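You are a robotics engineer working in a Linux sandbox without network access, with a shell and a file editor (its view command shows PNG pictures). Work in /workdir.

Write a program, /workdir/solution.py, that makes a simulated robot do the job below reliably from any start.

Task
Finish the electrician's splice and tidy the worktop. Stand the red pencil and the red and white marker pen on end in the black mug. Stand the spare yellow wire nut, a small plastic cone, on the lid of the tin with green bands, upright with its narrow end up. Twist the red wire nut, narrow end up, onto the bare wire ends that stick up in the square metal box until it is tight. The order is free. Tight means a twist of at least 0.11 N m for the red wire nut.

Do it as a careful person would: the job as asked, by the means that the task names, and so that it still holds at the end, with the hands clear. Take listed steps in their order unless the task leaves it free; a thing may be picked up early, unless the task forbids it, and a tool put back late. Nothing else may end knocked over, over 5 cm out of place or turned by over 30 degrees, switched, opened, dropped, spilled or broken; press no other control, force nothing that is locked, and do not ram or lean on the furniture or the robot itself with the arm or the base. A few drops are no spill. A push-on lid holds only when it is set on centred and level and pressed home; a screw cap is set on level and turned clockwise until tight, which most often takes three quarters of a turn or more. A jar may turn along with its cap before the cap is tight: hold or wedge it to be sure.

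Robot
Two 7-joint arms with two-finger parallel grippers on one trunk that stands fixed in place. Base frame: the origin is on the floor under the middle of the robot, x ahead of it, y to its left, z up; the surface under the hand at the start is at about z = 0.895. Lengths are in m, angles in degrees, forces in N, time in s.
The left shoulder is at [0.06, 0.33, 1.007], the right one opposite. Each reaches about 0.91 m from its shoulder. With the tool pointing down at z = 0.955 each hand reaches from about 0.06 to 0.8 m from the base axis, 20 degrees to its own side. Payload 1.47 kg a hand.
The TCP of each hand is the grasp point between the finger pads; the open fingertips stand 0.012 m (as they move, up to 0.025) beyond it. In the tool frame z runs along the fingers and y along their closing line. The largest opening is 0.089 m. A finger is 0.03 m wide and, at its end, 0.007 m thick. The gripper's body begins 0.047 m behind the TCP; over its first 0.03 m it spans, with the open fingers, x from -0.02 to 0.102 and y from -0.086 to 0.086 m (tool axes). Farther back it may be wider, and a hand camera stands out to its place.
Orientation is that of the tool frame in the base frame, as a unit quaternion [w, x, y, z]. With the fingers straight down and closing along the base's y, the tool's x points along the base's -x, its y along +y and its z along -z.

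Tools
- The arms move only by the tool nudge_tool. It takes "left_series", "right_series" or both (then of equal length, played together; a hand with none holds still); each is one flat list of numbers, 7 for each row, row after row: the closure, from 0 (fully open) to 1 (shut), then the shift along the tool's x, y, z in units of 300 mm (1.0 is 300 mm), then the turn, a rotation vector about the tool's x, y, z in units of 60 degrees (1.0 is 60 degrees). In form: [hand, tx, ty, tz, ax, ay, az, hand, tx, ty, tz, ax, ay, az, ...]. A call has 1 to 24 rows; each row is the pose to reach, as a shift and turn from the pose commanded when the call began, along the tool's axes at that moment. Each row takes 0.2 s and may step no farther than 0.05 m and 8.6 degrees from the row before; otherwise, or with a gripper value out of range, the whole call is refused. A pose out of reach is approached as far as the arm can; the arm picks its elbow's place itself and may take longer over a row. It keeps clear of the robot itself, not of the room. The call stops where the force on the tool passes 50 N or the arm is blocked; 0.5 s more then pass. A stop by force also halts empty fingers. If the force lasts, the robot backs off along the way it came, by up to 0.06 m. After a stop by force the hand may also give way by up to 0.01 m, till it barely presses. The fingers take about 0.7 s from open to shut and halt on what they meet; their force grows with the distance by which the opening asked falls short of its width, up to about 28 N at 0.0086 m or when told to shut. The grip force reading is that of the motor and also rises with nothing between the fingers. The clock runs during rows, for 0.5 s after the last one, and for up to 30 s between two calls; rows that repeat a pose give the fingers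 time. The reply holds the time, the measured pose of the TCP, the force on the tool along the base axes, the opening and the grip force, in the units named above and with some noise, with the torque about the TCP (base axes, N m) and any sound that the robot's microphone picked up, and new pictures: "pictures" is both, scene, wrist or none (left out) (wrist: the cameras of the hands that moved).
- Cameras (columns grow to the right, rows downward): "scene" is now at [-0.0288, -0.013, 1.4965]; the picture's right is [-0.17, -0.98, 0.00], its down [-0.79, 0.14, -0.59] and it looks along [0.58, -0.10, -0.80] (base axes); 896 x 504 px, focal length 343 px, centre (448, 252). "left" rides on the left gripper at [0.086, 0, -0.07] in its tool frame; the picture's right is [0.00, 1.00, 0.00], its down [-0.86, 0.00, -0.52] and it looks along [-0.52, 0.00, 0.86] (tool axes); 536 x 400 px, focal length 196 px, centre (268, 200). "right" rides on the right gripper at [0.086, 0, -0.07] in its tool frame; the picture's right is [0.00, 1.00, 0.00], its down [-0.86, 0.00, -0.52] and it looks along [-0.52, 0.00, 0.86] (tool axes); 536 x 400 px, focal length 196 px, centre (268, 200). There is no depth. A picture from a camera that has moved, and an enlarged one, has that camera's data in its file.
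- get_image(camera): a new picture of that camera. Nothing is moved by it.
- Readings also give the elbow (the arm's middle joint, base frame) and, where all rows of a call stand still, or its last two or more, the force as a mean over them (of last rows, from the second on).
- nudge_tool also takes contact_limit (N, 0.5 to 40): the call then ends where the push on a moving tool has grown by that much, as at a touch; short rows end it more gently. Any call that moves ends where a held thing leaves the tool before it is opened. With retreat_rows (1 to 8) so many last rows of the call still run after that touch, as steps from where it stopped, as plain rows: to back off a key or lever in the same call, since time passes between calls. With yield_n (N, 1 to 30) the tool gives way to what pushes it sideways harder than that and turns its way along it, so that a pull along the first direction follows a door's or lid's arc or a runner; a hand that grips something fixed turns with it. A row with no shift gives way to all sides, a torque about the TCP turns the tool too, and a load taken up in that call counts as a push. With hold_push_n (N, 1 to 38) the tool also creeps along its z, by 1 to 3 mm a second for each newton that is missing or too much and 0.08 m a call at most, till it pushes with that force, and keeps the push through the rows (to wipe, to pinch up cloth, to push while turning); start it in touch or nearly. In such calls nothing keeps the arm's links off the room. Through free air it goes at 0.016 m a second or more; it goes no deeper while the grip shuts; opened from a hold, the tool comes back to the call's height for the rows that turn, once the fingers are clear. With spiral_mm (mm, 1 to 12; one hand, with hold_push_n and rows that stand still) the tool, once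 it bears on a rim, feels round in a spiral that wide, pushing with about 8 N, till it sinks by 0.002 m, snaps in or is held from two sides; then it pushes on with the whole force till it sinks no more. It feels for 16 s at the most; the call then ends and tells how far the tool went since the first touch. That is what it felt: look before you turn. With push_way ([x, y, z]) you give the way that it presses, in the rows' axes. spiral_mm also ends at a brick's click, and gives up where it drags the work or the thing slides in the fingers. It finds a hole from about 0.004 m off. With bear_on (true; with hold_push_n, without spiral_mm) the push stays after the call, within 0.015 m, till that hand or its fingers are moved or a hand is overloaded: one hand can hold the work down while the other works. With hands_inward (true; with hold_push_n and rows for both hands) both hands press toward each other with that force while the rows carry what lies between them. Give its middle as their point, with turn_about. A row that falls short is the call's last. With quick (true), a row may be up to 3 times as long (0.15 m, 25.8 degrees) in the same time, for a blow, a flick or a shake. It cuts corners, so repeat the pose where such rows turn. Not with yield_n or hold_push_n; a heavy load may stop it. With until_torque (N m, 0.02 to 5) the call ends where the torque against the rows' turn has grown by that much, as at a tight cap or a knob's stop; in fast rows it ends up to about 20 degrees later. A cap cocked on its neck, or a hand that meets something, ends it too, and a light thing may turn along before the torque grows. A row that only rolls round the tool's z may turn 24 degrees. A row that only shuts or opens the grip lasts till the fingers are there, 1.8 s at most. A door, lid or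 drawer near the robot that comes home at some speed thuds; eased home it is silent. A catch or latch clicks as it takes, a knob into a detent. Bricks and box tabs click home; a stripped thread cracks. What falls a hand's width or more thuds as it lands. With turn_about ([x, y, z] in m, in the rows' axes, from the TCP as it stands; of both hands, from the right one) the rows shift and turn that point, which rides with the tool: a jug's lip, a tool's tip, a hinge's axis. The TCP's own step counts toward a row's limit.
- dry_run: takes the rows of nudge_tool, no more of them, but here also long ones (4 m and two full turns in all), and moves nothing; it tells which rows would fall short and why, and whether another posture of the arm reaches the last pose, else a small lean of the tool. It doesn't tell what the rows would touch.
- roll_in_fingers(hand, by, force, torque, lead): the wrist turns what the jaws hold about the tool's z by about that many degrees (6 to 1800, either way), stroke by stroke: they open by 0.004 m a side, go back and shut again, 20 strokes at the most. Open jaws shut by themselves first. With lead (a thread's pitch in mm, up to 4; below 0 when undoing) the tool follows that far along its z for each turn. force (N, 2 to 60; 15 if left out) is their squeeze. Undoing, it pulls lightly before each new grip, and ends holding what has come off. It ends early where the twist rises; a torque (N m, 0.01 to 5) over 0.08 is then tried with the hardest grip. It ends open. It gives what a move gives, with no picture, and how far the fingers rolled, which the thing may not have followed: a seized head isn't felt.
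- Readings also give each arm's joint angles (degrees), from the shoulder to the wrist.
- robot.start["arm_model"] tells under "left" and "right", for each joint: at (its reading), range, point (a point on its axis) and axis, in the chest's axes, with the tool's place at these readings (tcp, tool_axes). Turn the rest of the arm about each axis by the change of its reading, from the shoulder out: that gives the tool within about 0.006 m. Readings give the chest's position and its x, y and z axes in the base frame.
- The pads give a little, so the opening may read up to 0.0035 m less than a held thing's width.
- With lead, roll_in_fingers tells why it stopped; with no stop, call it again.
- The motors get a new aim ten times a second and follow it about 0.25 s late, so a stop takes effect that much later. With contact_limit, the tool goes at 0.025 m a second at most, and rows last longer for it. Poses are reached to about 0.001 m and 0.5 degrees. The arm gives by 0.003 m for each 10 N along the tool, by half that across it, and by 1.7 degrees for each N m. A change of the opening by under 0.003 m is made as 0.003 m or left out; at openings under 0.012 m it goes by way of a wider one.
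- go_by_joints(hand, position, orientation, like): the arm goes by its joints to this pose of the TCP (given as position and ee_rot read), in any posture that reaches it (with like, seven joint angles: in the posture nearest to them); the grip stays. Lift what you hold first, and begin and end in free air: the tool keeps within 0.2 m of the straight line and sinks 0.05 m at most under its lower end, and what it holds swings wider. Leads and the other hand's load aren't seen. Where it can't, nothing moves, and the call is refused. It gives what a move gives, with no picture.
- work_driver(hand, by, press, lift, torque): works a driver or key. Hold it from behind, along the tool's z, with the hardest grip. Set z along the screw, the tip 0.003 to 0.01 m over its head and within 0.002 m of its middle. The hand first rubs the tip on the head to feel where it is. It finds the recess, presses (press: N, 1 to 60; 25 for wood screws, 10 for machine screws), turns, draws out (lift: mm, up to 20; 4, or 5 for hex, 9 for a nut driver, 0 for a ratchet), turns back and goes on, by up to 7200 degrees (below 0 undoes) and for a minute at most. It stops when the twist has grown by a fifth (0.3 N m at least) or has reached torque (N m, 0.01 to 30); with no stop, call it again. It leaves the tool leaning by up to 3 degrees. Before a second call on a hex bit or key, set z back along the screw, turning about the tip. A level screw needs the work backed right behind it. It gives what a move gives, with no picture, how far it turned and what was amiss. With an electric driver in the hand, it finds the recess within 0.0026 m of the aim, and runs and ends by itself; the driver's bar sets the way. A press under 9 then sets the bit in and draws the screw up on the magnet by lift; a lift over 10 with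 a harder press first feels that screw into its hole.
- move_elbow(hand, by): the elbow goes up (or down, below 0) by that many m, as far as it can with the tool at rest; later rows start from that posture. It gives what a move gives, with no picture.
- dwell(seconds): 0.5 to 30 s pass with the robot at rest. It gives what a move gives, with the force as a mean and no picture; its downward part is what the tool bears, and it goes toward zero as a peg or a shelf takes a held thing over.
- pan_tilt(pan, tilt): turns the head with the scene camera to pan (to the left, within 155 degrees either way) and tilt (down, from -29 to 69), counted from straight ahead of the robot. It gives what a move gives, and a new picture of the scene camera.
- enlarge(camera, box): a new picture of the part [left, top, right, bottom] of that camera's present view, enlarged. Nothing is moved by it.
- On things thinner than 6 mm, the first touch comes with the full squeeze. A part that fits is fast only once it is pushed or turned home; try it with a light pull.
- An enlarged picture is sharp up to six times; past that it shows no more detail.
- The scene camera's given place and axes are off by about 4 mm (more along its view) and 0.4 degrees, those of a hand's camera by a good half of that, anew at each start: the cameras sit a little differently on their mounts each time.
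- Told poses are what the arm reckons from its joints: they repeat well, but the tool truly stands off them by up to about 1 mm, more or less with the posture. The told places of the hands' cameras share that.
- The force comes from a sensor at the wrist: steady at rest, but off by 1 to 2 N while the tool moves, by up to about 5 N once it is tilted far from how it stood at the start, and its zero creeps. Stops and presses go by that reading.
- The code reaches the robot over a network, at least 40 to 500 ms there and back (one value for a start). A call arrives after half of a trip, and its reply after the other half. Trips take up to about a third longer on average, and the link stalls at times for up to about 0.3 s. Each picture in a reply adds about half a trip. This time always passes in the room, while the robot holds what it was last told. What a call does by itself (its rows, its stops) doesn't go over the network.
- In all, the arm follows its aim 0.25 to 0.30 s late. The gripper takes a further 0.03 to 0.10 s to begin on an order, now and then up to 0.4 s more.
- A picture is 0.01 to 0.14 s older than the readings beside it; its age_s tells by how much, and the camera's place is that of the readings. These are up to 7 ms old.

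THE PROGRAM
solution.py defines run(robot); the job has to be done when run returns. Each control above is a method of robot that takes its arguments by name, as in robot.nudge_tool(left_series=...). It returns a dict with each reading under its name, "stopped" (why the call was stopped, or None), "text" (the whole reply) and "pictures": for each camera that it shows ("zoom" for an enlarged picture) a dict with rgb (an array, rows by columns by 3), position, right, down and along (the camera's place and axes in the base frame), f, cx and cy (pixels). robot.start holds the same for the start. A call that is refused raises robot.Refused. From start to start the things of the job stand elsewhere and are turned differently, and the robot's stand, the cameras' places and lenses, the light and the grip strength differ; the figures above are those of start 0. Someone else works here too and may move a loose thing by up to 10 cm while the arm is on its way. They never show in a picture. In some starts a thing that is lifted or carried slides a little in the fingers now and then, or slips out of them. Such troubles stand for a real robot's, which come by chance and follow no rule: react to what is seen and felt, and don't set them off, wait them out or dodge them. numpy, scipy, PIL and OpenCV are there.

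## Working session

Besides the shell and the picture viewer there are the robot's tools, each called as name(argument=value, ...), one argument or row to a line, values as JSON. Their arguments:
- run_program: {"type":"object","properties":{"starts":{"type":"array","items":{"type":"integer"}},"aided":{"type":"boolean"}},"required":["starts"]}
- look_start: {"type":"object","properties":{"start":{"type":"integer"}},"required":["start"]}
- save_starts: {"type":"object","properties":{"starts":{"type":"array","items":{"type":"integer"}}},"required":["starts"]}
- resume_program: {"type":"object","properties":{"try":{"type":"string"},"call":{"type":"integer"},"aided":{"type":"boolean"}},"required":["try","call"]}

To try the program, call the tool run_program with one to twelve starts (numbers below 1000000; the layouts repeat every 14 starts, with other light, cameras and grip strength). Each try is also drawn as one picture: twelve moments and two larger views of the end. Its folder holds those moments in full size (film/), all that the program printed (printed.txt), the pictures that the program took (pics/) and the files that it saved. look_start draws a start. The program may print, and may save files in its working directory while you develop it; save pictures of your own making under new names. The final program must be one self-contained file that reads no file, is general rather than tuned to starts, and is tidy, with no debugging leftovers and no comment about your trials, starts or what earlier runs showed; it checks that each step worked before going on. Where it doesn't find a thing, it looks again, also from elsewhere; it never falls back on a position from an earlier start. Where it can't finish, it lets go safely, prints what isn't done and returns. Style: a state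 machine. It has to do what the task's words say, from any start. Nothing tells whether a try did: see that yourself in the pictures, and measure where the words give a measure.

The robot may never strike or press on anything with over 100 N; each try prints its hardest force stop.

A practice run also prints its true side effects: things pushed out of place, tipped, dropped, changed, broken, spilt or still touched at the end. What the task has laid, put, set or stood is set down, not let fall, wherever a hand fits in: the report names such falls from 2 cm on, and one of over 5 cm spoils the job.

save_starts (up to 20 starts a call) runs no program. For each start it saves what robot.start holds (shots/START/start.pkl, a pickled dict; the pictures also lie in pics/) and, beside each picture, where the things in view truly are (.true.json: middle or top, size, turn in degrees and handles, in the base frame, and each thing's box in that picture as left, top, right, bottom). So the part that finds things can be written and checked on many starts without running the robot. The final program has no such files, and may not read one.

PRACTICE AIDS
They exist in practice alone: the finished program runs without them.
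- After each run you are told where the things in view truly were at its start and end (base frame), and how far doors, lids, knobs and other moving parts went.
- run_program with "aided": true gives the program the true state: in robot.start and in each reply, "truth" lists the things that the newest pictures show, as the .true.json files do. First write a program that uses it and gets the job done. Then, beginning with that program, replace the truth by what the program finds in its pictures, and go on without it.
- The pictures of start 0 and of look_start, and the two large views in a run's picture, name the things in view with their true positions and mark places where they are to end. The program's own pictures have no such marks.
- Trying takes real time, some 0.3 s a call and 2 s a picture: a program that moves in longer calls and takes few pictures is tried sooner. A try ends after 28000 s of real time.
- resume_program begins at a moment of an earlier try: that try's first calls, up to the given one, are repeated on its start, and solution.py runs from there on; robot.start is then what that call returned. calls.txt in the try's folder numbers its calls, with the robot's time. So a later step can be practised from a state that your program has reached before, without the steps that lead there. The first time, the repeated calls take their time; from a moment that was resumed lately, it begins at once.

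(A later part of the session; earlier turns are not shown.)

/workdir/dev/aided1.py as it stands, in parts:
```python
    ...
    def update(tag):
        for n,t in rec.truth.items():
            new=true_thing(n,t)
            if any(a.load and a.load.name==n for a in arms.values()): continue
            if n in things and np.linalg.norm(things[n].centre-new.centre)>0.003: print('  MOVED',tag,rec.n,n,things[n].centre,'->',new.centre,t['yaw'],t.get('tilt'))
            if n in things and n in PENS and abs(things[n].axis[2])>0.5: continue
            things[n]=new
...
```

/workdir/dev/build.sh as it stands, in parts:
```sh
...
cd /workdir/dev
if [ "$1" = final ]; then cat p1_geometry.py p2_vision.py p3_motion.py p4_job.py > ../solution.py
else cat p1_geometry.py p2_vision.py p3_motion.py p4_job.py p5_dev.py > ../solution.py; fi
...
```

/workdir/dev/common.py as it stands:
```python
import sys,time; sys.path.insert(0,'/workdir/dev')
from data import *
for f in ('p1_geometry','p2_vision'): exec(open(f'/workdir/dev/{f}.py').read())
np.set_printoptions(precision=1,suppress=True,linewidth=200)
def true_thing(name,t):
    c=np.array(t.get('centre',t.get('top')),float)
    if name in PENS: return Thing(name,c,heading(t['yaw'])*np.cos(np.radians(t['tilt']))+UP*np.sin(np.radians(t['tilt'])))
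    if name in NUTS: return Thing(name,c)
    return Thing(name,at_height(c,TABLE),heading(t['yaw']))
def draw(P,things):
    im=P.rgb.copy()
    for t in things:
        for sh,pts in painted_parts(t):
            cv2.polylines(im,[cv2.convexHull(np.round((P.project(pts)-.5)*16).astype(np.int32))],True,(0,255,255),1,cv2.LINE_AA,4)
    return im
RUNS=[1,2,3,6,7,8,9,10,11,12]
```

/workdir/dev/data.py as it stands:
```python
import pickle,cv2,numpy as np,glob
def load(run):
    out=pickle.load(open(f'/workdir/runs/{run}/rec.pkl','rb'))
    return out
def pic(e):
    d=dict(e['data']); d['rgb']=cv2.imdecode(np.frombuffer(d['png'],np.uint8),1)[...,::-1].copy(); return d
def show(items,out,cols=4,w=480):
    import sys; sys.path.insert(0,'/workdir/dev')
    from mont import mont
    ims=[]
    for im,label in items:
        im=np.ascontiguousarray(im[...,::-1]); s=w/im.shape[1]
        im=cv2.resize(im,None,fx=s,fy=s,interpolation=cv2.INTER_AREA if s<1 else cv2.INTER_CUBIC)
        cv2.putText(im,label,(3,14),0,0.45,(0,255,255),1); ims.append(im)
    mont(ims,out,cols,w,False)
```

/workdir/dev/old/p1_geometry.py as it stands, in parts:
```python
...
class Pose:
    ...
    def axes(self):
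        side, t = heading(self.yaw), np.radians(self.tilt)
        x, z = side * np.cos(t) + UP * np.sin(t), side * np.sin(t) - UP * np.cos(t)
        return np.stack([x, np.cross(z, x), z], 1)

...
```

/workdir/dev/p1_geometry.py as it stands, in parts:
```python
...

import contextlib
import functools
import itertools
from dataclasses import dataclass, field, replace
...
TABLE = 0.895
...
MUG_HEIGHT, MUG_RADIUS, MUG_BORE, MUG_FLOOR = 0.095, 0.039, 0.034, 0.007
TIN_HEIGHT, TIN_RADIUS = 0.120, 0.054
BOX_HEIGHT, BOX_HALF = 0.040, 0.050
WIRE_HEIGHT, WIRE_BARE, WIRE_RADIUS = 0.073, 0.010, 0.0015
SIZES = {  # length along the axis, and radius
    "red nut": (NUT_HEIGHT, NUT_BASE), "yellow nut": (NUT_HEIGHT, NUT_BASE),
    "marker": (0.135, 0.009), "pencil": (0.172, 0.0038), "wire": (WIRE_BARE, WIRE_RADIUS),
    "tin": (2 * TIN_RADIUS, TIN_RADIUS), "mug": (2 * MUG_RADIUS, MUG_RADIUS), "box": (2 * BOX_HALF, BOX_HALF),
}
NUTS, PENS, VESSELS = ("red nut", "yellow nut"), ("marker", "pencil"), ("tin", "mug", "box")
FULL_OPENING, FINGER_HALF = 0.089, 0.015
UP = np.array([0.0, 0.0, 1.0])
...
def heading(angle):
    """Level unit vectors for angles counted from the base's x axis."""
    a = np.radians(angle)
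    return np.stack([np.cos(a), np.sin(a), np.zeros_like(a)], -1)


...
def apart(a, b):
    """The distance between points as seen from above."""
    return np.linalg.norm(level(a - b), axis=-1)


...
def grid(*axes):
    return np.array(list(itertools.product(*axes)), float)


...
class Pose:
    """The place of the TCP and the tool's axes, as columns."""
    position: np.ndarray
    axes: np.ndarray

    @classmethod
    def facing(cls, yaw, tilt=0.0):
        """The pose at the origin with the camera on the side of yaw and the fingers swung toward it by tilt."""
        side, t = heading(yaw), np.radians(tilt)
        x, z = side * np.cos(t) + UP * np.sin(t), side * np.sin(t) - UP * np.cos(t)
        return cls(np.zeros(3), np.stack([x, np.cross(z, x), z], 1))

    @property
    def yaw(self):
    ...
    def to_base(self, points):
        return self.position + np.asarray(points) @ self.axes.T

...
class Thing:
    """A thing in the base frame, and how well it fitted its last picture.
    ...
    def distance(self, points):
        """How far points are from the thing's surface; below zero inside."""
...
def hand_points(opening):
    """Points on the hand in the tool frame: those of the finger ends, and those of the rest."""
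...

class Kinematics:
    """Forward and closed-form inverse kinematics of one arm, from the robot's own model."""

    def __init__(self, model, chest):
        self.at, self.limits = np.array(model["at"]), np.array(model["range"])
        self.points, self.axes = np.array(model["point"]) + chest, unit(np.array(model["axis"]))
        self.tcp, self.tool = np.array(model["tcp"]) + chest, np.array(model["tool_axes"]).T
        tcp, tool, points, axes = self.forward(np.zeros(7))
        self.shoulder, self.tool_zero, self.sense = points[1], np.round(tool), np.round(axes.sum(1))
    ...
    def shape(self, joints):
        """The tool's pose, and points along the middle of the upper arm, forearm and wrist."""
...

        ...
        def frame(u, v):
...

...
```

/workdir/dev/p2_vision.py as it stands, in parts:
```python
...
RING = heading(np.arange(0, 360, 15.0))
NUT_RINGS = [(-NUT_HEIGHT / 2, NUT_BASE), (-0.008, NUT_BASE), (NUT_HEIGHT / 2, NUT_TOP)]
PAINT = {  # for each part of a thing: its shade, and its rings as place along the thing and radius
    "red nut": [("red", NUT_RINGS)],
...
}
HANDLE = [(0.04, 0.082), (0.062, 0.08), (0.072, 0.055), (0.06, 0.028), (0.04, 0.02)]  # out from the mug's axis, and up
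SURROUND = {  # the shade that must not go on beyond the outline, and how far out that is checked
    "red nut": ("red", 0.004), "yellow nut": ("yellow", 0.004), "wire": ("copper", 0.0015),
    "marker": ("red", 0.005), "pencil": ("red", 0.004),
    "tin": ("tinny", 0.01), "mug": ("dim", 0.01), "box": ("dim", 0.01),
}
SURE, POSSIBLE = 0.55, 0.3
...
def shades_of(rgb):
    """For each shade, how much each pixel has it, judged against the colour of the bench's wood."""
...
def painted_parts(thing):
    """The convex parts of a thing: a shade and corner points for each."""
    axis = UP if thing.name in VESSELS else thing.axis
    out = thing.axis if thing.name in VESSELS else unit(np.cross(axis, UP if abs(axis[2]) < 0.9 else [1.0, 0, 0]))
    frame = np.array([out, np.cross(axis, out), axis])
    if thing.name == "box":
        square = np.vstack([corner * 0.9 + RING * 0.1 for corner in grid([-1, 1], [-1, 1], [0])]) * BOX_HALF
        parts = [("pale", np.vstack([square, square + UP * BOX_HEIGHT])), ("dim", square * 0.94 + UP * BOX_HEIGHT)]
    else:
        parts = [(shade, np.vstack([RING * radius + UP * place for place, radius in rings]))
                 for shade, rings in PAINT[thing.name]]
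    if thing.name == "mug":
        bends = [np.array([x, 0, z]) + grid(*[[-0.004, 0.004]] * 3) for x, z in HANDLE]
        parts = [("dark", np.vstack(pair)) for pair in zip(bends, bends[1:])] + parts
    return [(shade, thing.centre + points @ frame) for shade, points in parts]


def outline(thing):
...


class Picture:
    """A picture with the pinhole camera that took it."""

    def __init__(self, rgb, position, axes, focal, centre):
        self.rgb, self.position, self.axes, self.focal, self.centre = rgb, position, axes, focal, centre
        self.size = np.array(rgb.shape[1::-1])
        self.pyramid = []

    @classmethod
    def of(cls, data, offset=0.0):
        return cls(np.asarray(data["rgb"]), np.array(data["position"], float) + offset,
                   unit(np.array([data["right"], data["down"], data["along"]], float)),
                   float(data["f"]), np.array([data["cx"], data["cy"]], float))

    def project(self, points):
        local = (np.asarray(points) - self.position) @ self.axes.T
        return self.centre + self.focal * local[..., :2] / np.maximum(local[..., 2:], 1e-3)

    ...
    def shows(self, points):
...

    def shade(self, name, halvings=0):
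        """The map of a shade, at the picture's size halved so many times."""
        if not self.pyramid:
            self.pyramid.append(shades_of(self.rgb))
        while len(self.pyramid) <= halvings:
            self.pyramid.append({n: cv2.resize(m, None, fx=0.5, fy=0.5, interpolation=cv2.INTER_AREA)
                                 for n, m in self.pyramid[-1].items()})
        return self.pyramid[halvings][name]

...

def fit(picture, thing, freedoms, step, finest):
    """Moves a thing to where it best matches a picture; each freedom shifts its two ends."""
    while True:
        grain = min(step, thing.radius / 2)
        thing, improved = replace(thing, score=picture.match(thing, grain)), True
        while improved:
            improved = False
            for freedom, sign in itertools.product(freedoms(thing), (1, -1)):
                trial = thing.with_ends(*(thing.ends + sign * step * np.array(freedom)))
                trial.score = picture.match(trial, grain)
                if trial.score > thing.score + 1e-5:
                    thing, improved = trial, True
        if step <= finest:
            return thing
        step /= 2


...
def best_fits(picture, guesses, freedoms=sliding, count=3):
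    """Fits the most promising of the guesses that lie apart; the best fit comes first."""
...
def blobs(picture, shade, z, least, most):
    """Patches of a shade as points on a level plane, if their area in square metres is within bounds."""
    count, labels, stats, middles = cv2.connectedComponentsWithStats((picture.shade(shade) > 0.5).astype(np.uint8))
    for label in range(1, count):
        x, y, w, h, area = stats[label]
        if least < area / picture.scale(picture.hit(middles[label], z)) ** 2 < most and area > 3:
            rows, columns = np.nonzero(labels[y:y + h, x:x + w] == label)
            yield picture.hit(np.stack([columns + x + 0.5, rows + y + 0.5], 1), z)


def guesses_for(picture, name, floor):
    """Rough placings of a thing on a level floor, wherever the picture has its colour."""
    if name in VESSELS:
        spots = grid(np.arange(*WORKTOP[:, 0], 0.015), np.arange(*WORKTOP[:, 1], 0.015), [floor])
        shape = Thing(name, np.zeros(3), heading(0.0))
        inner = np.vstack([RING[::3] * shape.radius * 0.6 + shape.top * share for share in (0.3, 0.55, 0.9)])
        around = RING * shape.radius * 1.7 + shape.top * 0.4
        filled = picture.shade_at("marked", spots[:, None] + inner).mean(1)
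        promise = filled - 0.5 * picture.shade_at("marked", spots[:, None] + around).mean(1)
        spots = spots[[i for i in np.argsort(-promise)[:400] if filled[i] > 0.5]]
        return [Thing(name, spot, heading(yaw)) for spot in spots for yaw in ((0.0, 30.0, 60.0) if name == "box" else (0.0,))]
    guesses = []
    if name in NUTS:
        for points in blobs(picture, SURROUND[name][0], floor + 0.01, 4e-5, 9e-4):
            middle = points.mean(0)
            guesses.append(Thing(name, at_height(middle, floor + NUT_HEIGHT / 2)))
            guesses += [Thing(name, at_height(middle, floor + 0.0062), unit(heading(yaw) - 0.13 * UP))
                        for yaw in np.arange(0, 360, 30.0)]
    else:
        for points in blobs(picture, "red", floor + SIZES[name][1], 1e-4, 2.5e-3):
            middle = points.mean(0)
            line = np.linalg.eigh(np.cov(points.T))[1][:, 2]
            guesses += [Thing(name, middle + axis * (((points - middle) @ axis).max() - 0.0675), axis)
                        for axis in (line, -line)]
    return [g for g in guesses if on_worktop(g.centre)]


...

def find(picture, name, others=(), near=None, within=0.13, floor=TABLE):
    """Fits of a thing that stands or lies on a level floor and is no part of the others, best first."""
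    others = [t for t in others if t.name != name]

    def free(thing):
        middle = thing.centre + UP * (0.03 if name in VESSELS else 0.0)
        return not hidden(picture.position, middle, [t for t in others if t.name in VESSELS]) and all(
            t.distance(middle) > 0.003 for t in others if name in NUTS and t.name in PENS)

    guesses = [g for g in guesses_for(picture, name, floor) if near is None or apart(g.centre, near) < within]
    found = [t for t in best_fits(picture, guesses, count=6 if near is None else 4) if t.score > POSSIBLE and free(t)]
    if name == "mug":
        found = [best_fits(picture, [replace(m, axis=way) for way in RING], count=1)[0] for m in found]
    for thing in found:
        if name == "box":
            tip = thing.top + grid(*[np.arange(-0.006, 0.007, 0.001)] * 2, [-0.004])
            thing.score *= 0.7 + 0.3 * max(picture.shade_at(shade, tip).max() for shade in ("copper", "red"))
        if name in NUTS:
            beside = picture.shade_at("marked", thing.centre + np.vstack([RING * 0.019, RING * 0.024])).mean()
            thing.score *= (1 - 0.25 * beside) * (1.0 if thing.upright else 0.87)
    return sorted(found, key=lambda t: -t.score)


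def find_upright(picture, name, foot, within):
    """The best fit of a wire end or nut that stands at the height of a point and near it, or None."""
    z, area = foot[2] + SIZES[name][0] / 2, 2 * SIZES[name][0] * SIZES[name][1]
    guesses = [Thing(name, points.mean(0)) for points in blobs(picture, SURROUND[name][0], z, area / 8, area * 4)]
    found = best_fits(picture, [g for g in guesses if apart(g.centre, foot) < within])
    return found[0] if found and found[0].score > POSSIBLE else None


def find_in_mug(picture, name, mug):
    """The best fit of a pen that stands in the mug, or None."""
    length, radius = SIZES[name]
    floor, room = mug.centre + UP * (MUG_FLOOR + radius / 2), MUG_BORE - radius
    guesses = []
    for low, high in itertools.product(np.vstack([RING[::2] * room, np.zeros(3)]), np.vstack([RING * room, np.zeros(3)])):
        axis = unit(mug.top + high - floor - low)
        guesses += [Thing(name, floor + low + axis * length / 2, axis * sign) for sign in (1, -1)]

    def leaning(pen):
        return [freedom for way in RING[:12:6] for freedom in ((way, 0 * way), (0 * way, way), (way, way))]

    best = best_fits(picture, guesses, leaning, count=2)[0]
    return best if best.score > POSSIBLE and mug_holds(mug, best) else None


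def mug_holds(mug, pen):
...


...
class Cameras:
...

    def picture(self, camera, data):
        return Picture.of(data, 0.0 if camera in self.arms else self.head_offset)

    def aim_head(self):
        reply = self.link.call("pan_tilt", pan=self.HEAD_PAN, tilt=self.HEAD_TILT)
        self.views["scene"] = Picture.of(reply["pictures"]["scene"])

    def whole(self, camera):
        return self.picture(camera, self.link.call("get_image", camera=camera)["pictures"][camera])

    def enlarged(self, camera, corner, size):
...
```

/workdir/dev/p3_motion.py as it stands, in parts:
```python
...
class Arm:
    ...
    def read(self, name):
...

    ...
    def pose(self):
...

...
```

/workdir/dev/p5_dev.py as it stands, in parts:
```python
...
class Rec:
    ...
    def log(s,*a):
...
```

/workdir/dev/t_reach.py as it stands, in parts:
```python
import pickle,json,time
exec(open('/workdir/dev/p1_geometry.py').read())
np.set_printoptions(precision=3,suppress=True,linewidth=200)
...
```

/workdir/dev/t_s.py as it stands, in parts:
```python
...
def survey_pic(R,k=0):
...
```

```bash
cd /workdir/dev; cp p2_vision.py old/p2_a.py; cp p3_motion.py old/p3_a.py; cp p4_job.py old/p4_a.py; python3 - <<'EOF'
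import re
s=open('p2_vision.py').read()
def rep(a,b,cnt=1):
    global s
    assert s.count(a)>=1,a
    s=s.replace(a,b)
def between(a,b,new):
    global s
    i=s.index(a); j=s.index(b,i); s=s[:i]+new+s[j:]
between('PAINT = {','HANDLE =','''PAINT = {  # for each part of a thing: its shade, if it has one, and its rings as place along the thing and radius
    "red nut": [("red", NUT_RINGS)],
    "yellow nut": [("yellow", NUT_RINGS)],
    "wire": [("copper", [(-WIRE_BARE / 2, WIRE_RADIUS), (WIRE_BARE / 2, WIRE_RADIUS)])],
    "marker": [("red", [(-0.0675, 0.008), (-0.06, 0.008)]), ("pale", [(-0.06, 0.0083), (0.019, 0.0083)]),
               ("red", [(0.021, 0.009), (0.0675, 0.009)])],
    "pencil": [("red", [(-0.0675, 0.0036), (0.0675, 0.0036)])],
    "tin": [(shade, [(low, TIN_RADIUS), (high, TIN_RADIUS)]) for shade, low, high in (
        ("green", 0.012, 0.0215), ("pale", 0.0215, 0.0835), ("green", 0.0835, 0.106), (None, 0.106, TIN_HEIGHT))],
    "mug": [("dark", [(0.002, 0.037), (MUG_HEIGHT - 0.002, MUG_RADIUS)]), ("pale", [(MUG_HEIGHT - 0.001, MUG_RADIUS)]),
            (None, [(0.05, MUG_BORE)]), ("dark", [(MUG_FLOOR, 0.03)])],
}
''')
between('class Picture:','    @classmethod','''class Picture:
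    """A picture with the pinhole camera that took it, and a mask of the pixels that are not blocked."""

    def __init__(self, rgb, position, axes, focal, centre):
        self.rgb, self.position, self.axes, self.focal, self.centre = rgb, position, axes, focal, centre
        self.size = np.array(rgb.shape[1::-1])
        self.maps, self.masks = {}, [np.ones(rgb.shape[:2], np.float32)]

''')
between('    def shade(self, name, halvings=0):','def fit(','''    def behind(self, screens, windows=()):
        """The same picture without what lies behind some convex screens, save for their windows."""
        mask = np.ones_like(self.masks[0])
        for value, shapes in enumerate((screens, windows)):
            for points in shapes:
                if ((points - self.position) @ self.axes[2]).min() > 0.01:
                    cv2.fillConvexPoly(mask, cv2.convexHull(self.project(points).astype(np.int32)), value)
        picture = copy.copy(self)
        picture.masks = [mask * self.masks[0]]
        return picture

    def shade(self, name, halvings=0):
        """The map of a shade, at the picture's size halved so many times."""
        if not self.maps:
            self.maps.update({shade: [values] for shade, values in shades_of(self.rgb).items()})
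        return halved(self.maps[name], halvings)

    def shade_at(self, name, points):
        """The shade at which points of the room are seen; zero where they are not."""
        x, y = np.moveaxis(np.clip(self.project(points), 0, self.size - 1).astype(int), -1, 0)
        return self.shade(name)[y, x] * self.masks[0][y, x] * self.shows(points)

    def match(self, thing, grain):
        """From 0 to 1: how well the picture shows every shade of the thing, seen with pixels of about grain."""
        scale = self.scale(thing.centre)
        halvings = int(np.clip(np.log2(grain * scale), 0, 5))
        mask, parts = halved(self.masks, halvings), painted_parts(thing)
        if thing.name not in VESSELS:
            parts.sort(key=lambda part: -np.linalg.norm(part[1].mean(0) - self.position))
        polygons = [self.project(points) / 2 ** halvings - 0.5 for _, points in parts]
        beyond, width = SURROUND[thing.name]
        width, corners = max(2, round(width * scale / 2 ** halvings)), np.vstack(polygons)
        low, high = np.floor(corners.min(0) - width).astype(int), np.ceil(corners.max(0) + width + 1).astype(int)
        first, last = np.maximum(low, 0), np.minimum(high, mask.shape[::-1])
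        if (last <= first).any() or (high - low).max() > 1500:
            return 0.0
        shades, labels = list(dict.fromkeys(shade for shade, _ in parts)), np.zeros((high - low)[::-1], np.uint8)
        for (shade, _), polygon in zip(parts, polygons):
            hull = cv2.convexHull(np.round((polygon - low) * 16).astype(np.int32))
            cv2.fillConvexPoly(labels, hull, shades.index(shade) + 1, shift=4)
        rim = (cv2.dilate(labels, np.ones((2 * width + 1,) * 2, np.uint8)) > 0) & (labels == 0)
        (x0, y0), (x1, y1), (u0, v0), (u1, v1) = first, last, first - low, last - low

        def measure(shade, region):
            """The region's area in view, and the share of it that has the shade."""
            region = region[v0:v1, u0:u1]
            weights = mask[y0:y1, x0:x1][region]
            area = float(weights.sum())
            return area, float(self.shade(shade, halvings)[y0:y1, x0:x1][region] @ weights) / (area + 0.5)

        areas, shares = np.array([measure(shade, labels == label) for label, shade in enumerate(shades, 1) if shade]).T
        weights = np.sqrt(areas) + 0.1 * np.sqrt(areas.sum()) + 1e-9
        inside = np.exp(np.average(np.log(0.02 + 0.98 * shares), weights=weights))
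        in_view = np.interp(areas.sum() / max(np.count_nonzero(labels), 1), [0, 0.25, 0.6], [0, 0.8, 1])
        return float(inside * in_view * (1 - measure(beyond, rim)[1]))


def halved(pyramid, halvings):
    while len(pyramid) <= halvings:
        pyramid.append(cv2.resize(pyramid[-1], None, fx=0.5, fy=0.5, interpolation=cv2.INTER_AREA))
    return pyramid[halvings]


''')
rep('''    count, labels, stats, middles = cv2.connectedComponentsWithStats((picture.shade(shade) > 0.5).astype(np.uint8))''',
'''    patches = (picture.shade(shade) * picture.masks[0] > 0.5).astype(np.uint8)
    count, labels, stats, middles = cv2.connectedComponentsWithStats(patches)''')
between('        shape = Thing(name, np.zeros(3), heading(0.0))','        return [Thing(name, spot','''        radius, top = SIZES[name][1], Thing(name, np.zeros(3)).top
        if name == "tin":
            promise = picture.shade_at("green", spots[:, None] + RING * radius + top * 0.8).mean(1)
        else:
            inner = np.vstack([RING[::3] * radius * 0.6 + top * share for share in (0.2, 0.5, 0.8)])
            promise = (picture.shade_at("plain", spots[:, None] + inner).mean(1)
                       - 0.6 * picture.shade_at("plain", spots[:, None] + RING * radius * 1.7 + top * 0.4).mean(1))
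        spots = spots[[i for i in np.argsort(-promise)[:400] if promise[i] > 0.1]]
''')
between('def find(picture','def find_upright','''def find(picture, name, others=(), near=None, within=0.13, floor=TABLE):
    """Fits of a thing that stands or lies on a level floor and is no part of the others, best first."""
    vessels = [t for t in others if t.name in VESSELS and t.name != name]
    solids = vessels + [t for t in others if t.name in PENS and name in NUTS]
    if name not in VESSELS:
        picture = picture.behind([outline(replace(t, name="tin") if t.name == "tin" else t)[-96:] for t in vessels])

    def free(thing):
        if name in VESSELS:
            return all(apart(t.centre, thing.centre) > 0.9 * (t.radius + thing.radius) for t in vessels)
        return all(t.distance(np.linspace(*thing.ends, 9)).min() > -0.002 for t in solids)

    guesses = [g for g in guesses_for(picture, name, floor) if near is None or apart(g.centre, near) < within]
    found = [t for t in best_fits(picture, guesses, count=6 if near is None else 4) if t.score > POSSIBLE and free(t)]
    if name == "mug":
        found = [best_fits(picture, [replace(m, axis=way) for way in RING], count=1)[0] for m in found]
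    for thing in found:
        if name == "box":
            tip = thing.top + grid(*[np.arange(-0.006, 0.007, 0.001)] * 2, [-0.004])
            thing.score *= 0.7 + 0.3 * max(picture.shade_at(shade, tip).max() for shade in ("copper", "red"))
        if name in NUTS and floor == TABLE:
            thing.score *= 1 - 0.25 * picture.shade_at("marked", thing.centre + np.vstack([RING * 0.019, RING * 0.024])).mean()
        if name in NUTS and not thing.upright:
            thing.score *= 0.87
    return sorted(found, key=lambda t: -t.score)


''')
rep('[outline(replace(t, name="tin") if t.name == "tin" else t)[-96:] for t in vessels]','[body_of(t) for t in vessels]')
rep('''class Picture:''','''def body_of(vessel):
    """Corner points of a vessel without its handle."""
    return np.vstack([points for _, points in painted_parts(vessel)[-4:]])


class Picture:''')
rep('''    best = best_fits(picture, guesses, leaning, count=2)[0]
    return best if best.score > POSSIBLE and mug_holds(mug, best) else None''',
'''    picture = picture.behind([body_of(mug)], [mug.top + RING * MUG_BORE])
    best = best_fits(picture, guesses, leaning, count=2)[0]
    return best if best.score > POSSIBLE and mug_holds(mug, best) else None''')
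rep('''    def picture(self, camera, data):
        return Picture.of(data, 0.0 if camera in self.arms else self.head_offset)
''','''    def picture(self, camera, data):
        return Picture.of(data, 0.0 if camera in self.arms else self.head_offset)

    def past_hand(self, camera, picture):
        """A picture without the part that the hand itself fills."""
        if camera not in self.arms:
            return picture
        arm = self.arms[camera]
        return picture.behind([arm.pose.to_base(points) for points in hand_screens(round(arm.width, 3))])
''')
open('p2_vision.py','w').write(s)
s=open('p1_geometry.py').read()
rep('import contextlib\n','import contextlib\nimport copy\n')
rep('''class Kinematics:''','''def hand_screens(opening):
    """The two fingers and the palm as convex sets of points in the tool frame."""
    points = np.vstack(hand_points(opening))
    x, y, z = points.T
    palm = points[(z < -0.04) & (z > -0.08) & (x < 0.04)]
    roots = grid([-FINGER_HALF, FINGER_HALF], [0.012, 0.06], [-0.047])
    finger = np.vstack([points[(z > -0.04) & (y > 0)], roots])
    return finger, finger * [1, -1, 1], palm


class Kinematics:''')
open('p1_geometry.py','w').write(s)
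EOF
sed -i 's/^for f in/import copy\nfor f in/' common.py
cat >> common.py <<'EOF'
def picture(e,mask=True):
    P=Picture.of(pic(e)); r=e['read']
    if mask and e['src'] in('left','right') and e['cam']!='scene':
        side=e['src']; pose=Pose(np.array(r[side+'_position']),Rotation.from_quat(np.roll(r[side+'_ee_rot'],-1)).as_matrix())
        if np.linalg.norm(P.position-pose.position)<0.15: P=P.behind([pose.to_base(p) for p in hand_screens(round(r[side+'_width'],3))])
    return P
EOF
cat > t_b.py <<'EOF'
from common import *
from t_s import survey_pic
import collections
out=collections.defaultdict(list)
def judge(key,r,F,T):
    good=[f for f in F if apart(f.centre,T.centre)<0.02]; bad=[f for f in F if apart(f.centre,T.centre)>0.035]
    g=max(good,key=lambda f:f.score,default=None); b=max(bad,key=lambda f:f.score,default=None)
    out[key].append((r,g.score if g else 0,apart(g.centre,T.centre)*1000 if g else 99,b.score if b else 0))
def first(R,name): return true_thing(name,[e for e in R if name in e['truth']][0]['truth'][name])
for run in sys.argv[1:]:
    R=load(run); r=int(run.split('start')[1]); known=[]
    Ps=[Picture.of(pic(R[i])) for i in (4,5,6)] if run.startswith('009') else [survey_pic(R,0)[0]]
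    for name in VESSELS+PENS+NUTS:
        F=[f for P in Ps for f in find(P,name,known)]
        if F: known.append(max(F,key=lambda f:f.score))
        judge('head '+name,r,F,first(R,name))
    for e in R:
        w=e['tag'].split(' ',1)
        if w[0]=='look' and e['cam']!='zoom':
            P=picture(e)
            for name in VESSELS+(w[1],)*(w[1] not in VESSELS):
                T=true_thing(name,e['truth'][name])
                if P.shows(outline(T)).all() and (name==w[1] or name=='tin' and apart(P.position,T.centre)<.3): judge('hand '+name,r,find(P,name,[true_thing(n,e['truth'][n]) for n in VESSELS],T.centre,0.3),T)
for k in sorted(out):
    a=np.array(out[k],float); print(k); print('  run  ',*['%3d'%v for v in a[:,0]]); print('  score',*['%3d'%v for v in a[:,1]*100]); print('  bad  ',*['%3d'%v for v in a[:,3]*100]); print('  err  ',*['%3d'%v for v in a[:,2]])
EOF
time python3 t_b.py 009_start{1,2,3,6,7,8,9,10,11,12} 010_start{0,1,2,3}
```

```text
hand box
  run     1   2   3   6   7   8   9  10  11  12
  score  92  63  56  64  63  71  65  52  87   0
  bad    41  39  33  33  40  40  37  34  33  37
  err     2   1   1   2   2   2   1   3   1  99
hand marker
  run     1   2   3   6   7   8   9  10  11  12
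  score  88  86  87  82  87  85  87  87  91  90
  bad     0   0   0  36   0   0   0   0  46   0
  err     1   2   2   2   4   1   1   3   2   2
hand mug
  run     1   1   2   2   3   3   3   6   7   8   9   9  10  11  12
  score  68  59  75  63  65  58  44  68  84  76  77  63  81  78  76
  bad    46  33  42  34  34   0  31  45  45  34  49  38  38  63  47
  err     2   2   2   2   1   1   2   2   3   2   1   1   2   2   1
hand pencil
  run     1   2   3   9
  score  74  74  55  85
  bad     0   0  47   0
  err     6   6   2   4
hand red nut
  run     1   2   3   6   7   8   9  10  11  12
  score  72  70  64  70  70  66  65  66  66  72
  bad    49  49   0  49  38  44  60  64  52  40
  err     1   1   2   1   3   2   0   2   2   1
hand tin
  run     1   1   1   2   3   6   6   7   8   8   9   9  10  11  11  12  12
  score   0   0  41   0   0   0   0   0   0   0   0   0   0   0  58   0  44
  bad     0   0   0   0   0   0   0   0   0   0   0   0   0   0   0   0   0
  err    99  99   1  99  99  99  99  99  99  99  99  99  99  99   1  99   5
hand yellow nut
  run     1   2   3   6   7   8   9  10  11  12
  score  71  54  73  78  62  69  71  59  64  65
  bad    52   0   0  48   0   0  51   0  54  50
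  err     1   1   2   0   4   2   0   4   2   6
head box
  run     1   2   3   6   7   8   9  10  11  12   0   1   2   3
  score  75  57  66  68  77  71  63  59  77  74  69  67  59  49
  bad    42  58  44  54  53  56  49  48  57  47  48  42  58  45
  err     2  14   2  10   6   9   3   3   8   6   4   2  14   0
head marker
  run     1   2   3   6   7   8   9  10  11  12   0   1   2   3
  score  86  90  91  91  88  80  91  88  90  93  85  87  91  89
  bad     0  48  34  49  49   0  41  35  37  41  47   0  34   0
  err     2  13  10   8   5  13   3   2   9   7   5   2  12   9
head mug
  run     1   2   3   6   7   8   9  10  11  12   0   1   2   3
  score  72  83  59  82  79  77  70  75  83  73  70  64  83  55
  bad    43  41  56  43  52  49  49  44  41  48  40  37  30  42
  err     1   9   8   8   9   8   3   2  10   6   2   3   8   7
head pencil
  run     1   2   3   6   7   8   9  10  11  12   0   1   2   3
  score  92  91  89  83  90  92  96  92  71  92  88  91  91  88
  bad    50  42  43  52  50  50  50  51  49  58  38  39  32  34
  err     8   9   7  15  11   3   7   6   6   8  12   9  12   7
head red nut
  run     1   2   3   6   7   8   9  10  11  12   0   1   2   3
  score  92  89  90  90  89  90  92  89  92  91  93  95  94  88
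  bad     0  29  31  42  41  42   0  42   0  45  48   0   0  31
  err     3   9   6   9   4   8   2   1   6   5   4   3   9   6
head tin
  run     1   2   3   6   7   8   9  10  11  12   0   1   2   3
  score  74  82  80  87  76  86  80  79  81  82  75  74  81  81
  bad     0   0   0   0   0   0   0   0   0   0   0   0   0   0
  err     4   8   3  10   3   9   2   3  12   8  10   4   7   4
head yellow nut
  run     1   2   3   6   7   8   9  10  11  12   0   1   2   3
  score  73  78  74  85  80  90  85  85  83  74  81  75  79  74
  bad    44  44  45  45  52  44  43  44  49  43  46  42  44  47
  err     5   7   3  10   1   8   3   3  10   6   9   5   8   4
real	1m10.106s
user	1m9.840s
sys	0m0.547s
```

```bash
cd /workdir/dev; cat > t_c.py <<'EOF'
from common import *
from t_s import survey_pic
items=[]
def crop(P,T,label,m=25):
    px=P.project(outline(T)); lo=np.maximum(px.min(0)-m,0).astype(int); hi=(px.max(0)+m).astype(int)
    im=P.rgb[lo[1]:hi[1],lo[0]:hi[0]]
    sh=(np.dstack([P.shade(n) for n in sys.argv[2].split(',')])*255).astype(np.uint8)[lo[1]:hi[1],lo[0]:hi[0]]
    im=np.hstack([im,sh]); items.append((cv2.resize(im,(400,200)),label))
name=sys.argv[1]
for r in (2,3,10,12):
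    R=load(f'009_start{r}')
    T=true_thing(name,[e for e in R if name in e['truth']][0]['truth'][name])
    for e in [e for e in R if e['tag']=='look '+name][:2]: crop(picture(e),T,f'{r} hand')
    P=max([Picture.of(pic(R[i])) for i in (4,5,6)],key=lambda P:P.shows(outline(T)).sum()); crop(P,T,f'{r} head')
    R=load(f'010_start{ {2:2,3:3,10:0,12:1}[r]}'); T=true_thing(name,[e for e in R if name in e['truth']][0]['truth'][name]); crop(survey_pic(R)[0],T,'010 head')
show(items,'/workdir/v/v.png',cols=4,w=400)
EOF
python3 t_c.py box dark,copper,pale
```

```text
(no output)
```

View /workdir/v/v.png

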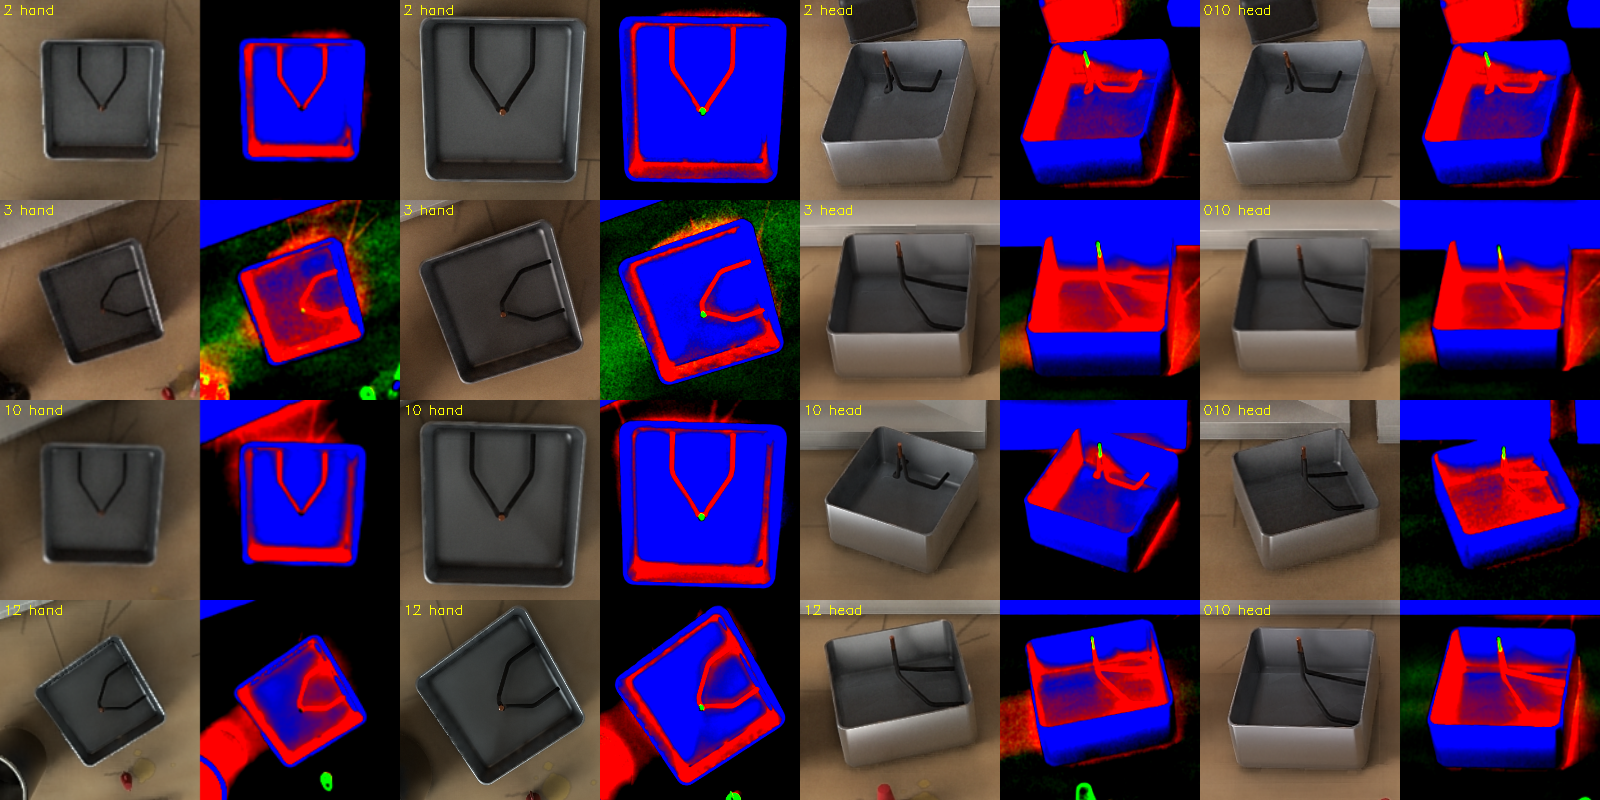

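```bash
cd /workdir/dev; cat > ed.py <<'EOF'
class Ed:
    def __init__(s,f): s.f=f; s.s=open(f).read()
    def rep(s,a,b):
        assert s.s.count(a)>=1,a
        s.s=s.s.replace(a,b)
    def between(s,a,b,new):
        i=s.s.index(a); j=s.s.index(b,i); s.s=s.s[:i]+new+s.s[j:]
    def save(s): open(s.f,'w').write(s.s)
EOF
python3 - <<'EOF'
from ed import Ed
e=Ed('p2_vision.py')
e.rep('''        parts = [("pale", np.vstack([square, square + UP * BOX_HEIGHT])), ("dim", square * 0.94 + UP * BOX_HEIGHT)]''',
'''        foot, waist, rim = (square + UP * BOX_HEIGHT * share for share in (0.0, 0.5, 1.0))
        parts = [(None, np.vstack([foot, waist])), ("pale", np.vstack([waist, rim])), ("dim", rim * [0.94, 0.94, 1])]''')
e.rep('''            tip = thing.top + grid(*[np.arange(-0.006, 0.007, 0.001)] * 2, [-0.004])
            thing.score *= 0.7 + 0.3 * max(picture.shade_at(shade, tip).max() for shade in ("copper", "red"))
''','''            tips = (find_upright(picture, tip, thing.top - UP * WIRE_BARE, 0.012) for tip in ("wire", "red nut"))
            thing.score *= 1.0 if any(tips) else 0.6
''')
e.save()
EOF
sed -i "s/if w\[0\]=='look' and e\['cam'\]!='zoom':/if w[0]=='look':/; s/judge('hand '+name,/judge(('zoom ' if e['cam']=='zoom' else 'hand ')+name,/" t_b.py
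time python3 t_b.py 009_start{1,2,3,6,7,8,9,10,11,12} 010_start{0,1,2,3} | grep -A4 "box\|zoom [mry]"
```

```text
hand box
  run     1   2   3   6   7   8   9  10  11  12
  score  92  53   0  52  45  55  45  44  56   0
  bad    39  39  34  33  33  37  35  33  28  35
  err     2   1  99   2   2   2   1   3   1  99
--
head box
  run     1   2   3   6   7   8   9  10  11  12   0   1   2   3
  score  86  70  72  72  83  82  70  65  91  80  79  78  71  57
  bad    34  40  37  48  48  50  42  44  38  43  37  35  41  38
  err     2  14   6   9   6   9   4   1   9   4   5   2  14   4
--
zoom box
  run     1   2   3   6   7   8   9  10  11  12
  score  91  82  75  86  78  87  81  84  92  87
  bad    28   0   0  24  28   0   0   0   0   0
  err     2   1   1   2   2   2   1   2   1   0
zoom marker
  run     1   2   3   6   7   8   9  10  11  12
  score  88  88  89  86  89  83  88  89  91  90
  bad     0   0   0   0   0   0   0   0   0   0
  err     1   2   2   2   4   2   1   4   2   1
zoom mug
  run     2   2   3   3   3   7   8  10  11  12
  score  73  61  72  56  44  80  78  81  74  75
  bad     0  32   0   0   0   0   0   0   0   0
  err     2   2   1   1   1   3   2   2   3   0
--
zoom red nut
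  run     1   2   3   6   7   8   9  10  11  12
  score  84  81  81  79  82  77  81  80  66  78
  bad     0   0  49   0   0   0  62   0   0  59
  err     2   1   0   2   3   2   0   2   1   0
zoom yellow nut
  run     1   2   3   6   7   8   9  10  11  12
  score  81  78  77  83  76  78  80  79  81  85
  bad     0   0   0  65   0   0   0   0  50   0
  err     1   1   1   0   3   1   0   3   2   4
real	1m35.561s
user	1m34.501s
sys	0m0.710s
```

```bash
cd /workdir/dev; cat > t_d.py <<'EOF'
from common import *
for r in (3,12):
    R=load(f'009_start{r}')
    e=[e for e in R if e['tag']=='look box'][0]; P=picture(e); T=true_thing('box',e['truth']['box'])
    G=guesses_for(P,'box',TABLE); print(len(G),min(apart(g.centre,T.centre) for g in G)*1000, best_fits(P,[T])[0].score)
    print([((t.centre-T.centre)[:2]*1000,round(t.score,2)) for t in best_fits(P,G,count=6)])
    print([((t.centre-T.centre)[:2]*1000,round(t.score,2)) for t in find(P,'box',[true_thing(n,e['truth'][n]) for n in VESSELS],T.centre,.3)])
    print([(n,true_thing(n,e['truth'][n]).centre*100) for n in VESSELS])
EOF
python3 t_d.py;  python3 t_c.py mug dark,red,pale
```

```text
1200 7.071067811864776 0.5829825211519218
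[(array([-272., -229.]), 0.58), (array([-273.,   19.]), 0.57), (array([-272.1,   19.2]), 0.57), (array([-274.5, -284. ]), 0.54), (array([131., 119.]), 0.47), (array([-270.8,  110. ]), 0.47)]
[(array([-273.,   19.]), 0.34), (array([-272.1,   19.2]), 0.34), (array([131., 119.]), 0.28), (array([-270.8,  110. ]), 0.28)]
[('tin', array([ 56.6, -29.8,  89.5])), ('mug', array([58.9, 31.2, 89.5])), ('box', array([65. , 14. , 89.5]))]
1200 6.082762530297782 0.8258138656843234
[(array([-257., -228.]), 0.66), (array([-260.5,   12.9]), 0.6), (array([-261.6,   12.5]), 0.59), (array([-256.2,  118. ]), 0.58), (array([-256.6,  120.3]), 0.57), (array([-256.1, -289.4]), 0.56)]
[(array([-260.5,   12.9]), 0.36), (array([-261.6,   12.5]), 0.35), (array([-256.2,  118. ]), 0.35), (array([-256.6,  120.3]), 0.34)]
[('tin', array([ 55.9, -35.9,  89.5])), ('mug', array([58.7, 27. , 89.5])), ('box', array([62.1, 15.1, 89.5]))]
```

View /workdir/v/v.png

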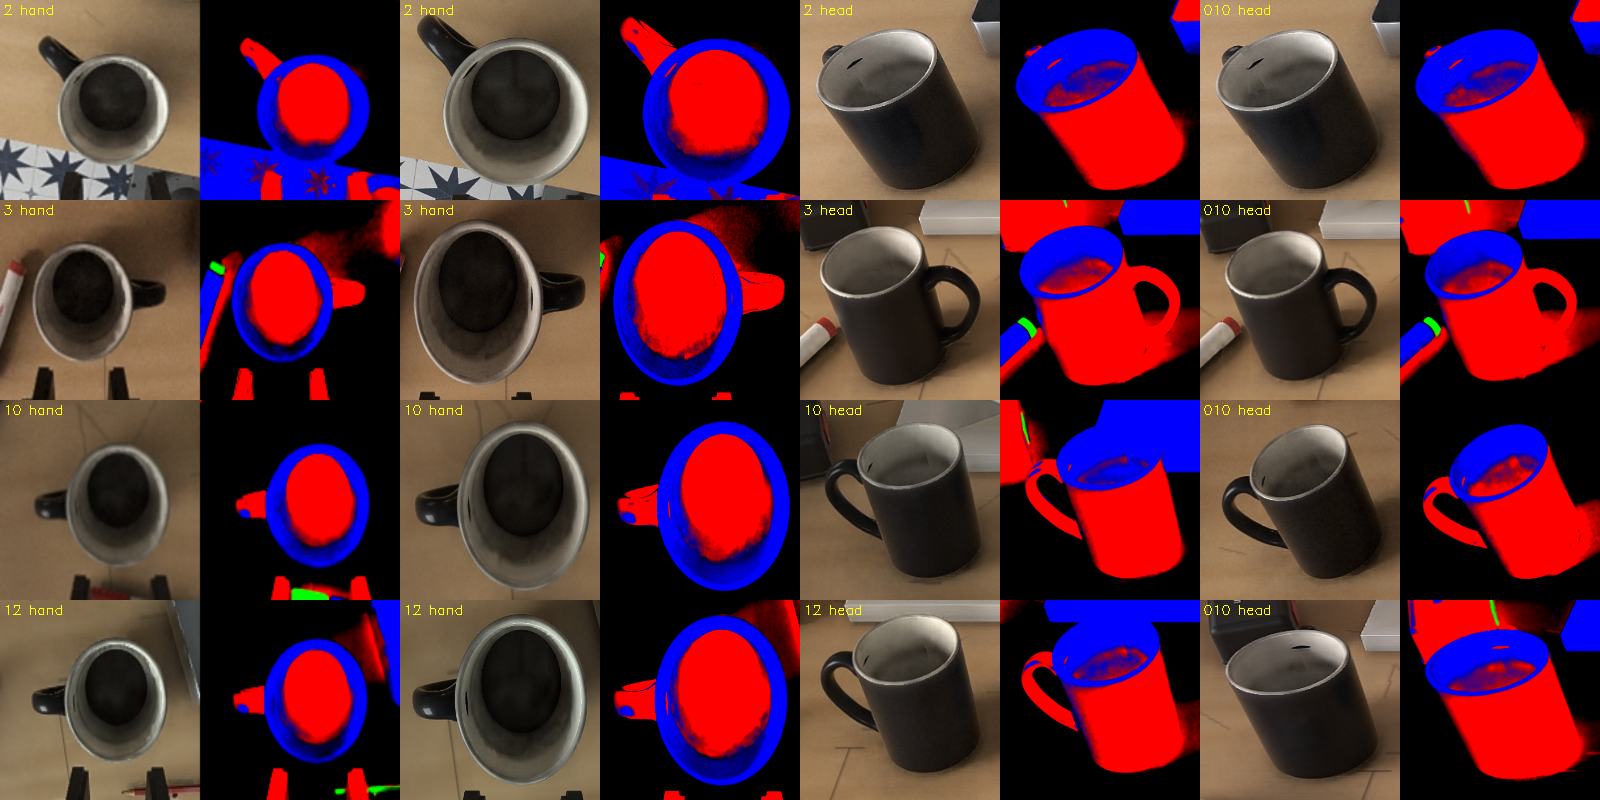

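```bash
cd /workdir/dev; cat > t_e.py <<'EOF'
from common import *
import pickle,json
for s in range(14):
    try: st=pickle.load(open(f'/workdir/shots/{s}/start.pkl','rb'))
    except Exception as ex: print(s,ex); continue
    P=Picture.of(st['pictures']['scene']); xs=np.arange(0.27,0.6,0.005); o=[]
    for ys in (np.linspace(-.35,-.15,21),np.linspace(-.1,.1,21),np.linspace(.15,.35,21)):
        pts=grid(xs,ys,[TABLE]); m=P.shade_at('marked',pts).reshape(len(xs),-1).mean(1); o.append(xs[np.argmax(np.cumsum(m-.5))])
    T=json.load(open(glob.glob(f'/workdir/shots/{s}/pics/*scene.true.json')[0])); T=T if isinstance(T,list) else T.get('things',T)
    print(s,np.array(o)*100,{t['name'][:6]:round(t.get('centre',t.get('top'))[0]*100) for t in T if t['name'] in('pencil','marker pen','yellow wire nut','red wire nut','enamel tin','junction box','mug2')})
EOF
python3 t_e.py
```

```text
0 [34.5 34.5 34. ] {'pencil': 38, 'mug2': 50, 'marker': 46, 'yellow': 51, 'enamel': 63, 'juncti': 59, 'red wi': 47}
1 [39.  39.  39.5] {'pencil': 49, 'mug2': 60, 'marker': 52, 'yellow': 60, 'enamel': 57, 'juncti': 62, 'red wi': 52}
2 [38.5 38.5 38.5] {'pencil': 59, 'mug2': 47, 'marker': 60, 'yellow': 50, 'enamel': 61, 'juncti': 62, 'red wi': 52}
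3 [39.  38.5 38.5] {'pencil': 58, 'mug2': 59, 'marker': 55, 'yellow': 50, 'enamel': 57, 'juncti': 65, 'red wi': 52}
4 [44.5 44.5 44.5] {'pencil': 66, 'mug2': 69, 'marker': 66, 'yellow': 56, 'enamel': 55, 'juncti': 52, 'red wi': 57}
5 [44.  44.  44.5] {'pencil': 46, 'mug2': 71, 'marker': 61, 'yellow': 59, 'enamel': 62, 'juncti': 52, 'red wi': 57}
6 [39.5 39.5 39.5] {'pencil': 60, 'mug2': 46, 'marker': 64, 'yellow': 66, 'enamel': 52, 'juncti': 65, 'red wi': 52}
7 [44.  44.  59.5] {'pencil': 52, 'mug2': 66, 'marker': 55, 'yellow': 47, 'enamel': 62, 'juncti': 51, 'red wi': 57}
8 [44. 44. 44.] {'pencil': 62, 'mug2': 54, 'marker': 68, 'yellow': 58, 'enamel': 51, 'juncti': 67, 'red wi': 57}
9 [39. 39. 39.] {'pencil': 62, 'mug2': 50, 'marker': 46, 'yellow': 56, 'enamel': 46, 'juncti': 63, 'red wi': 52}
10 [39.5 39.  39. ] {'pencil': 56, 'mug2': 64, 'marker': 52, 'yellow': 45, 'enamel': 55, 'juncti': 65, 'red wi': 52}
11 [33.5 33.5 33.5] {'pencil': 37, 'mug2': 55, 'marker': 49, 'yellow': 63, 'enamel': 63, 'juncti': 55, 'red wi': 47}
12 [39.5 39.5 39.5] {'pencil': 48, 'mug2': 59, 'marker': 55, 'yellow': 52, 'enamel': 56, 'juncti': 62, 'red wi': 52}
13 [39.  39.5 39.5] {'pencil': 57, 'mug2': 57, 'marker': 52, 'yellow': 42, 'enamel': 54, 'juncti': 66, 'red wi': 52}
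```

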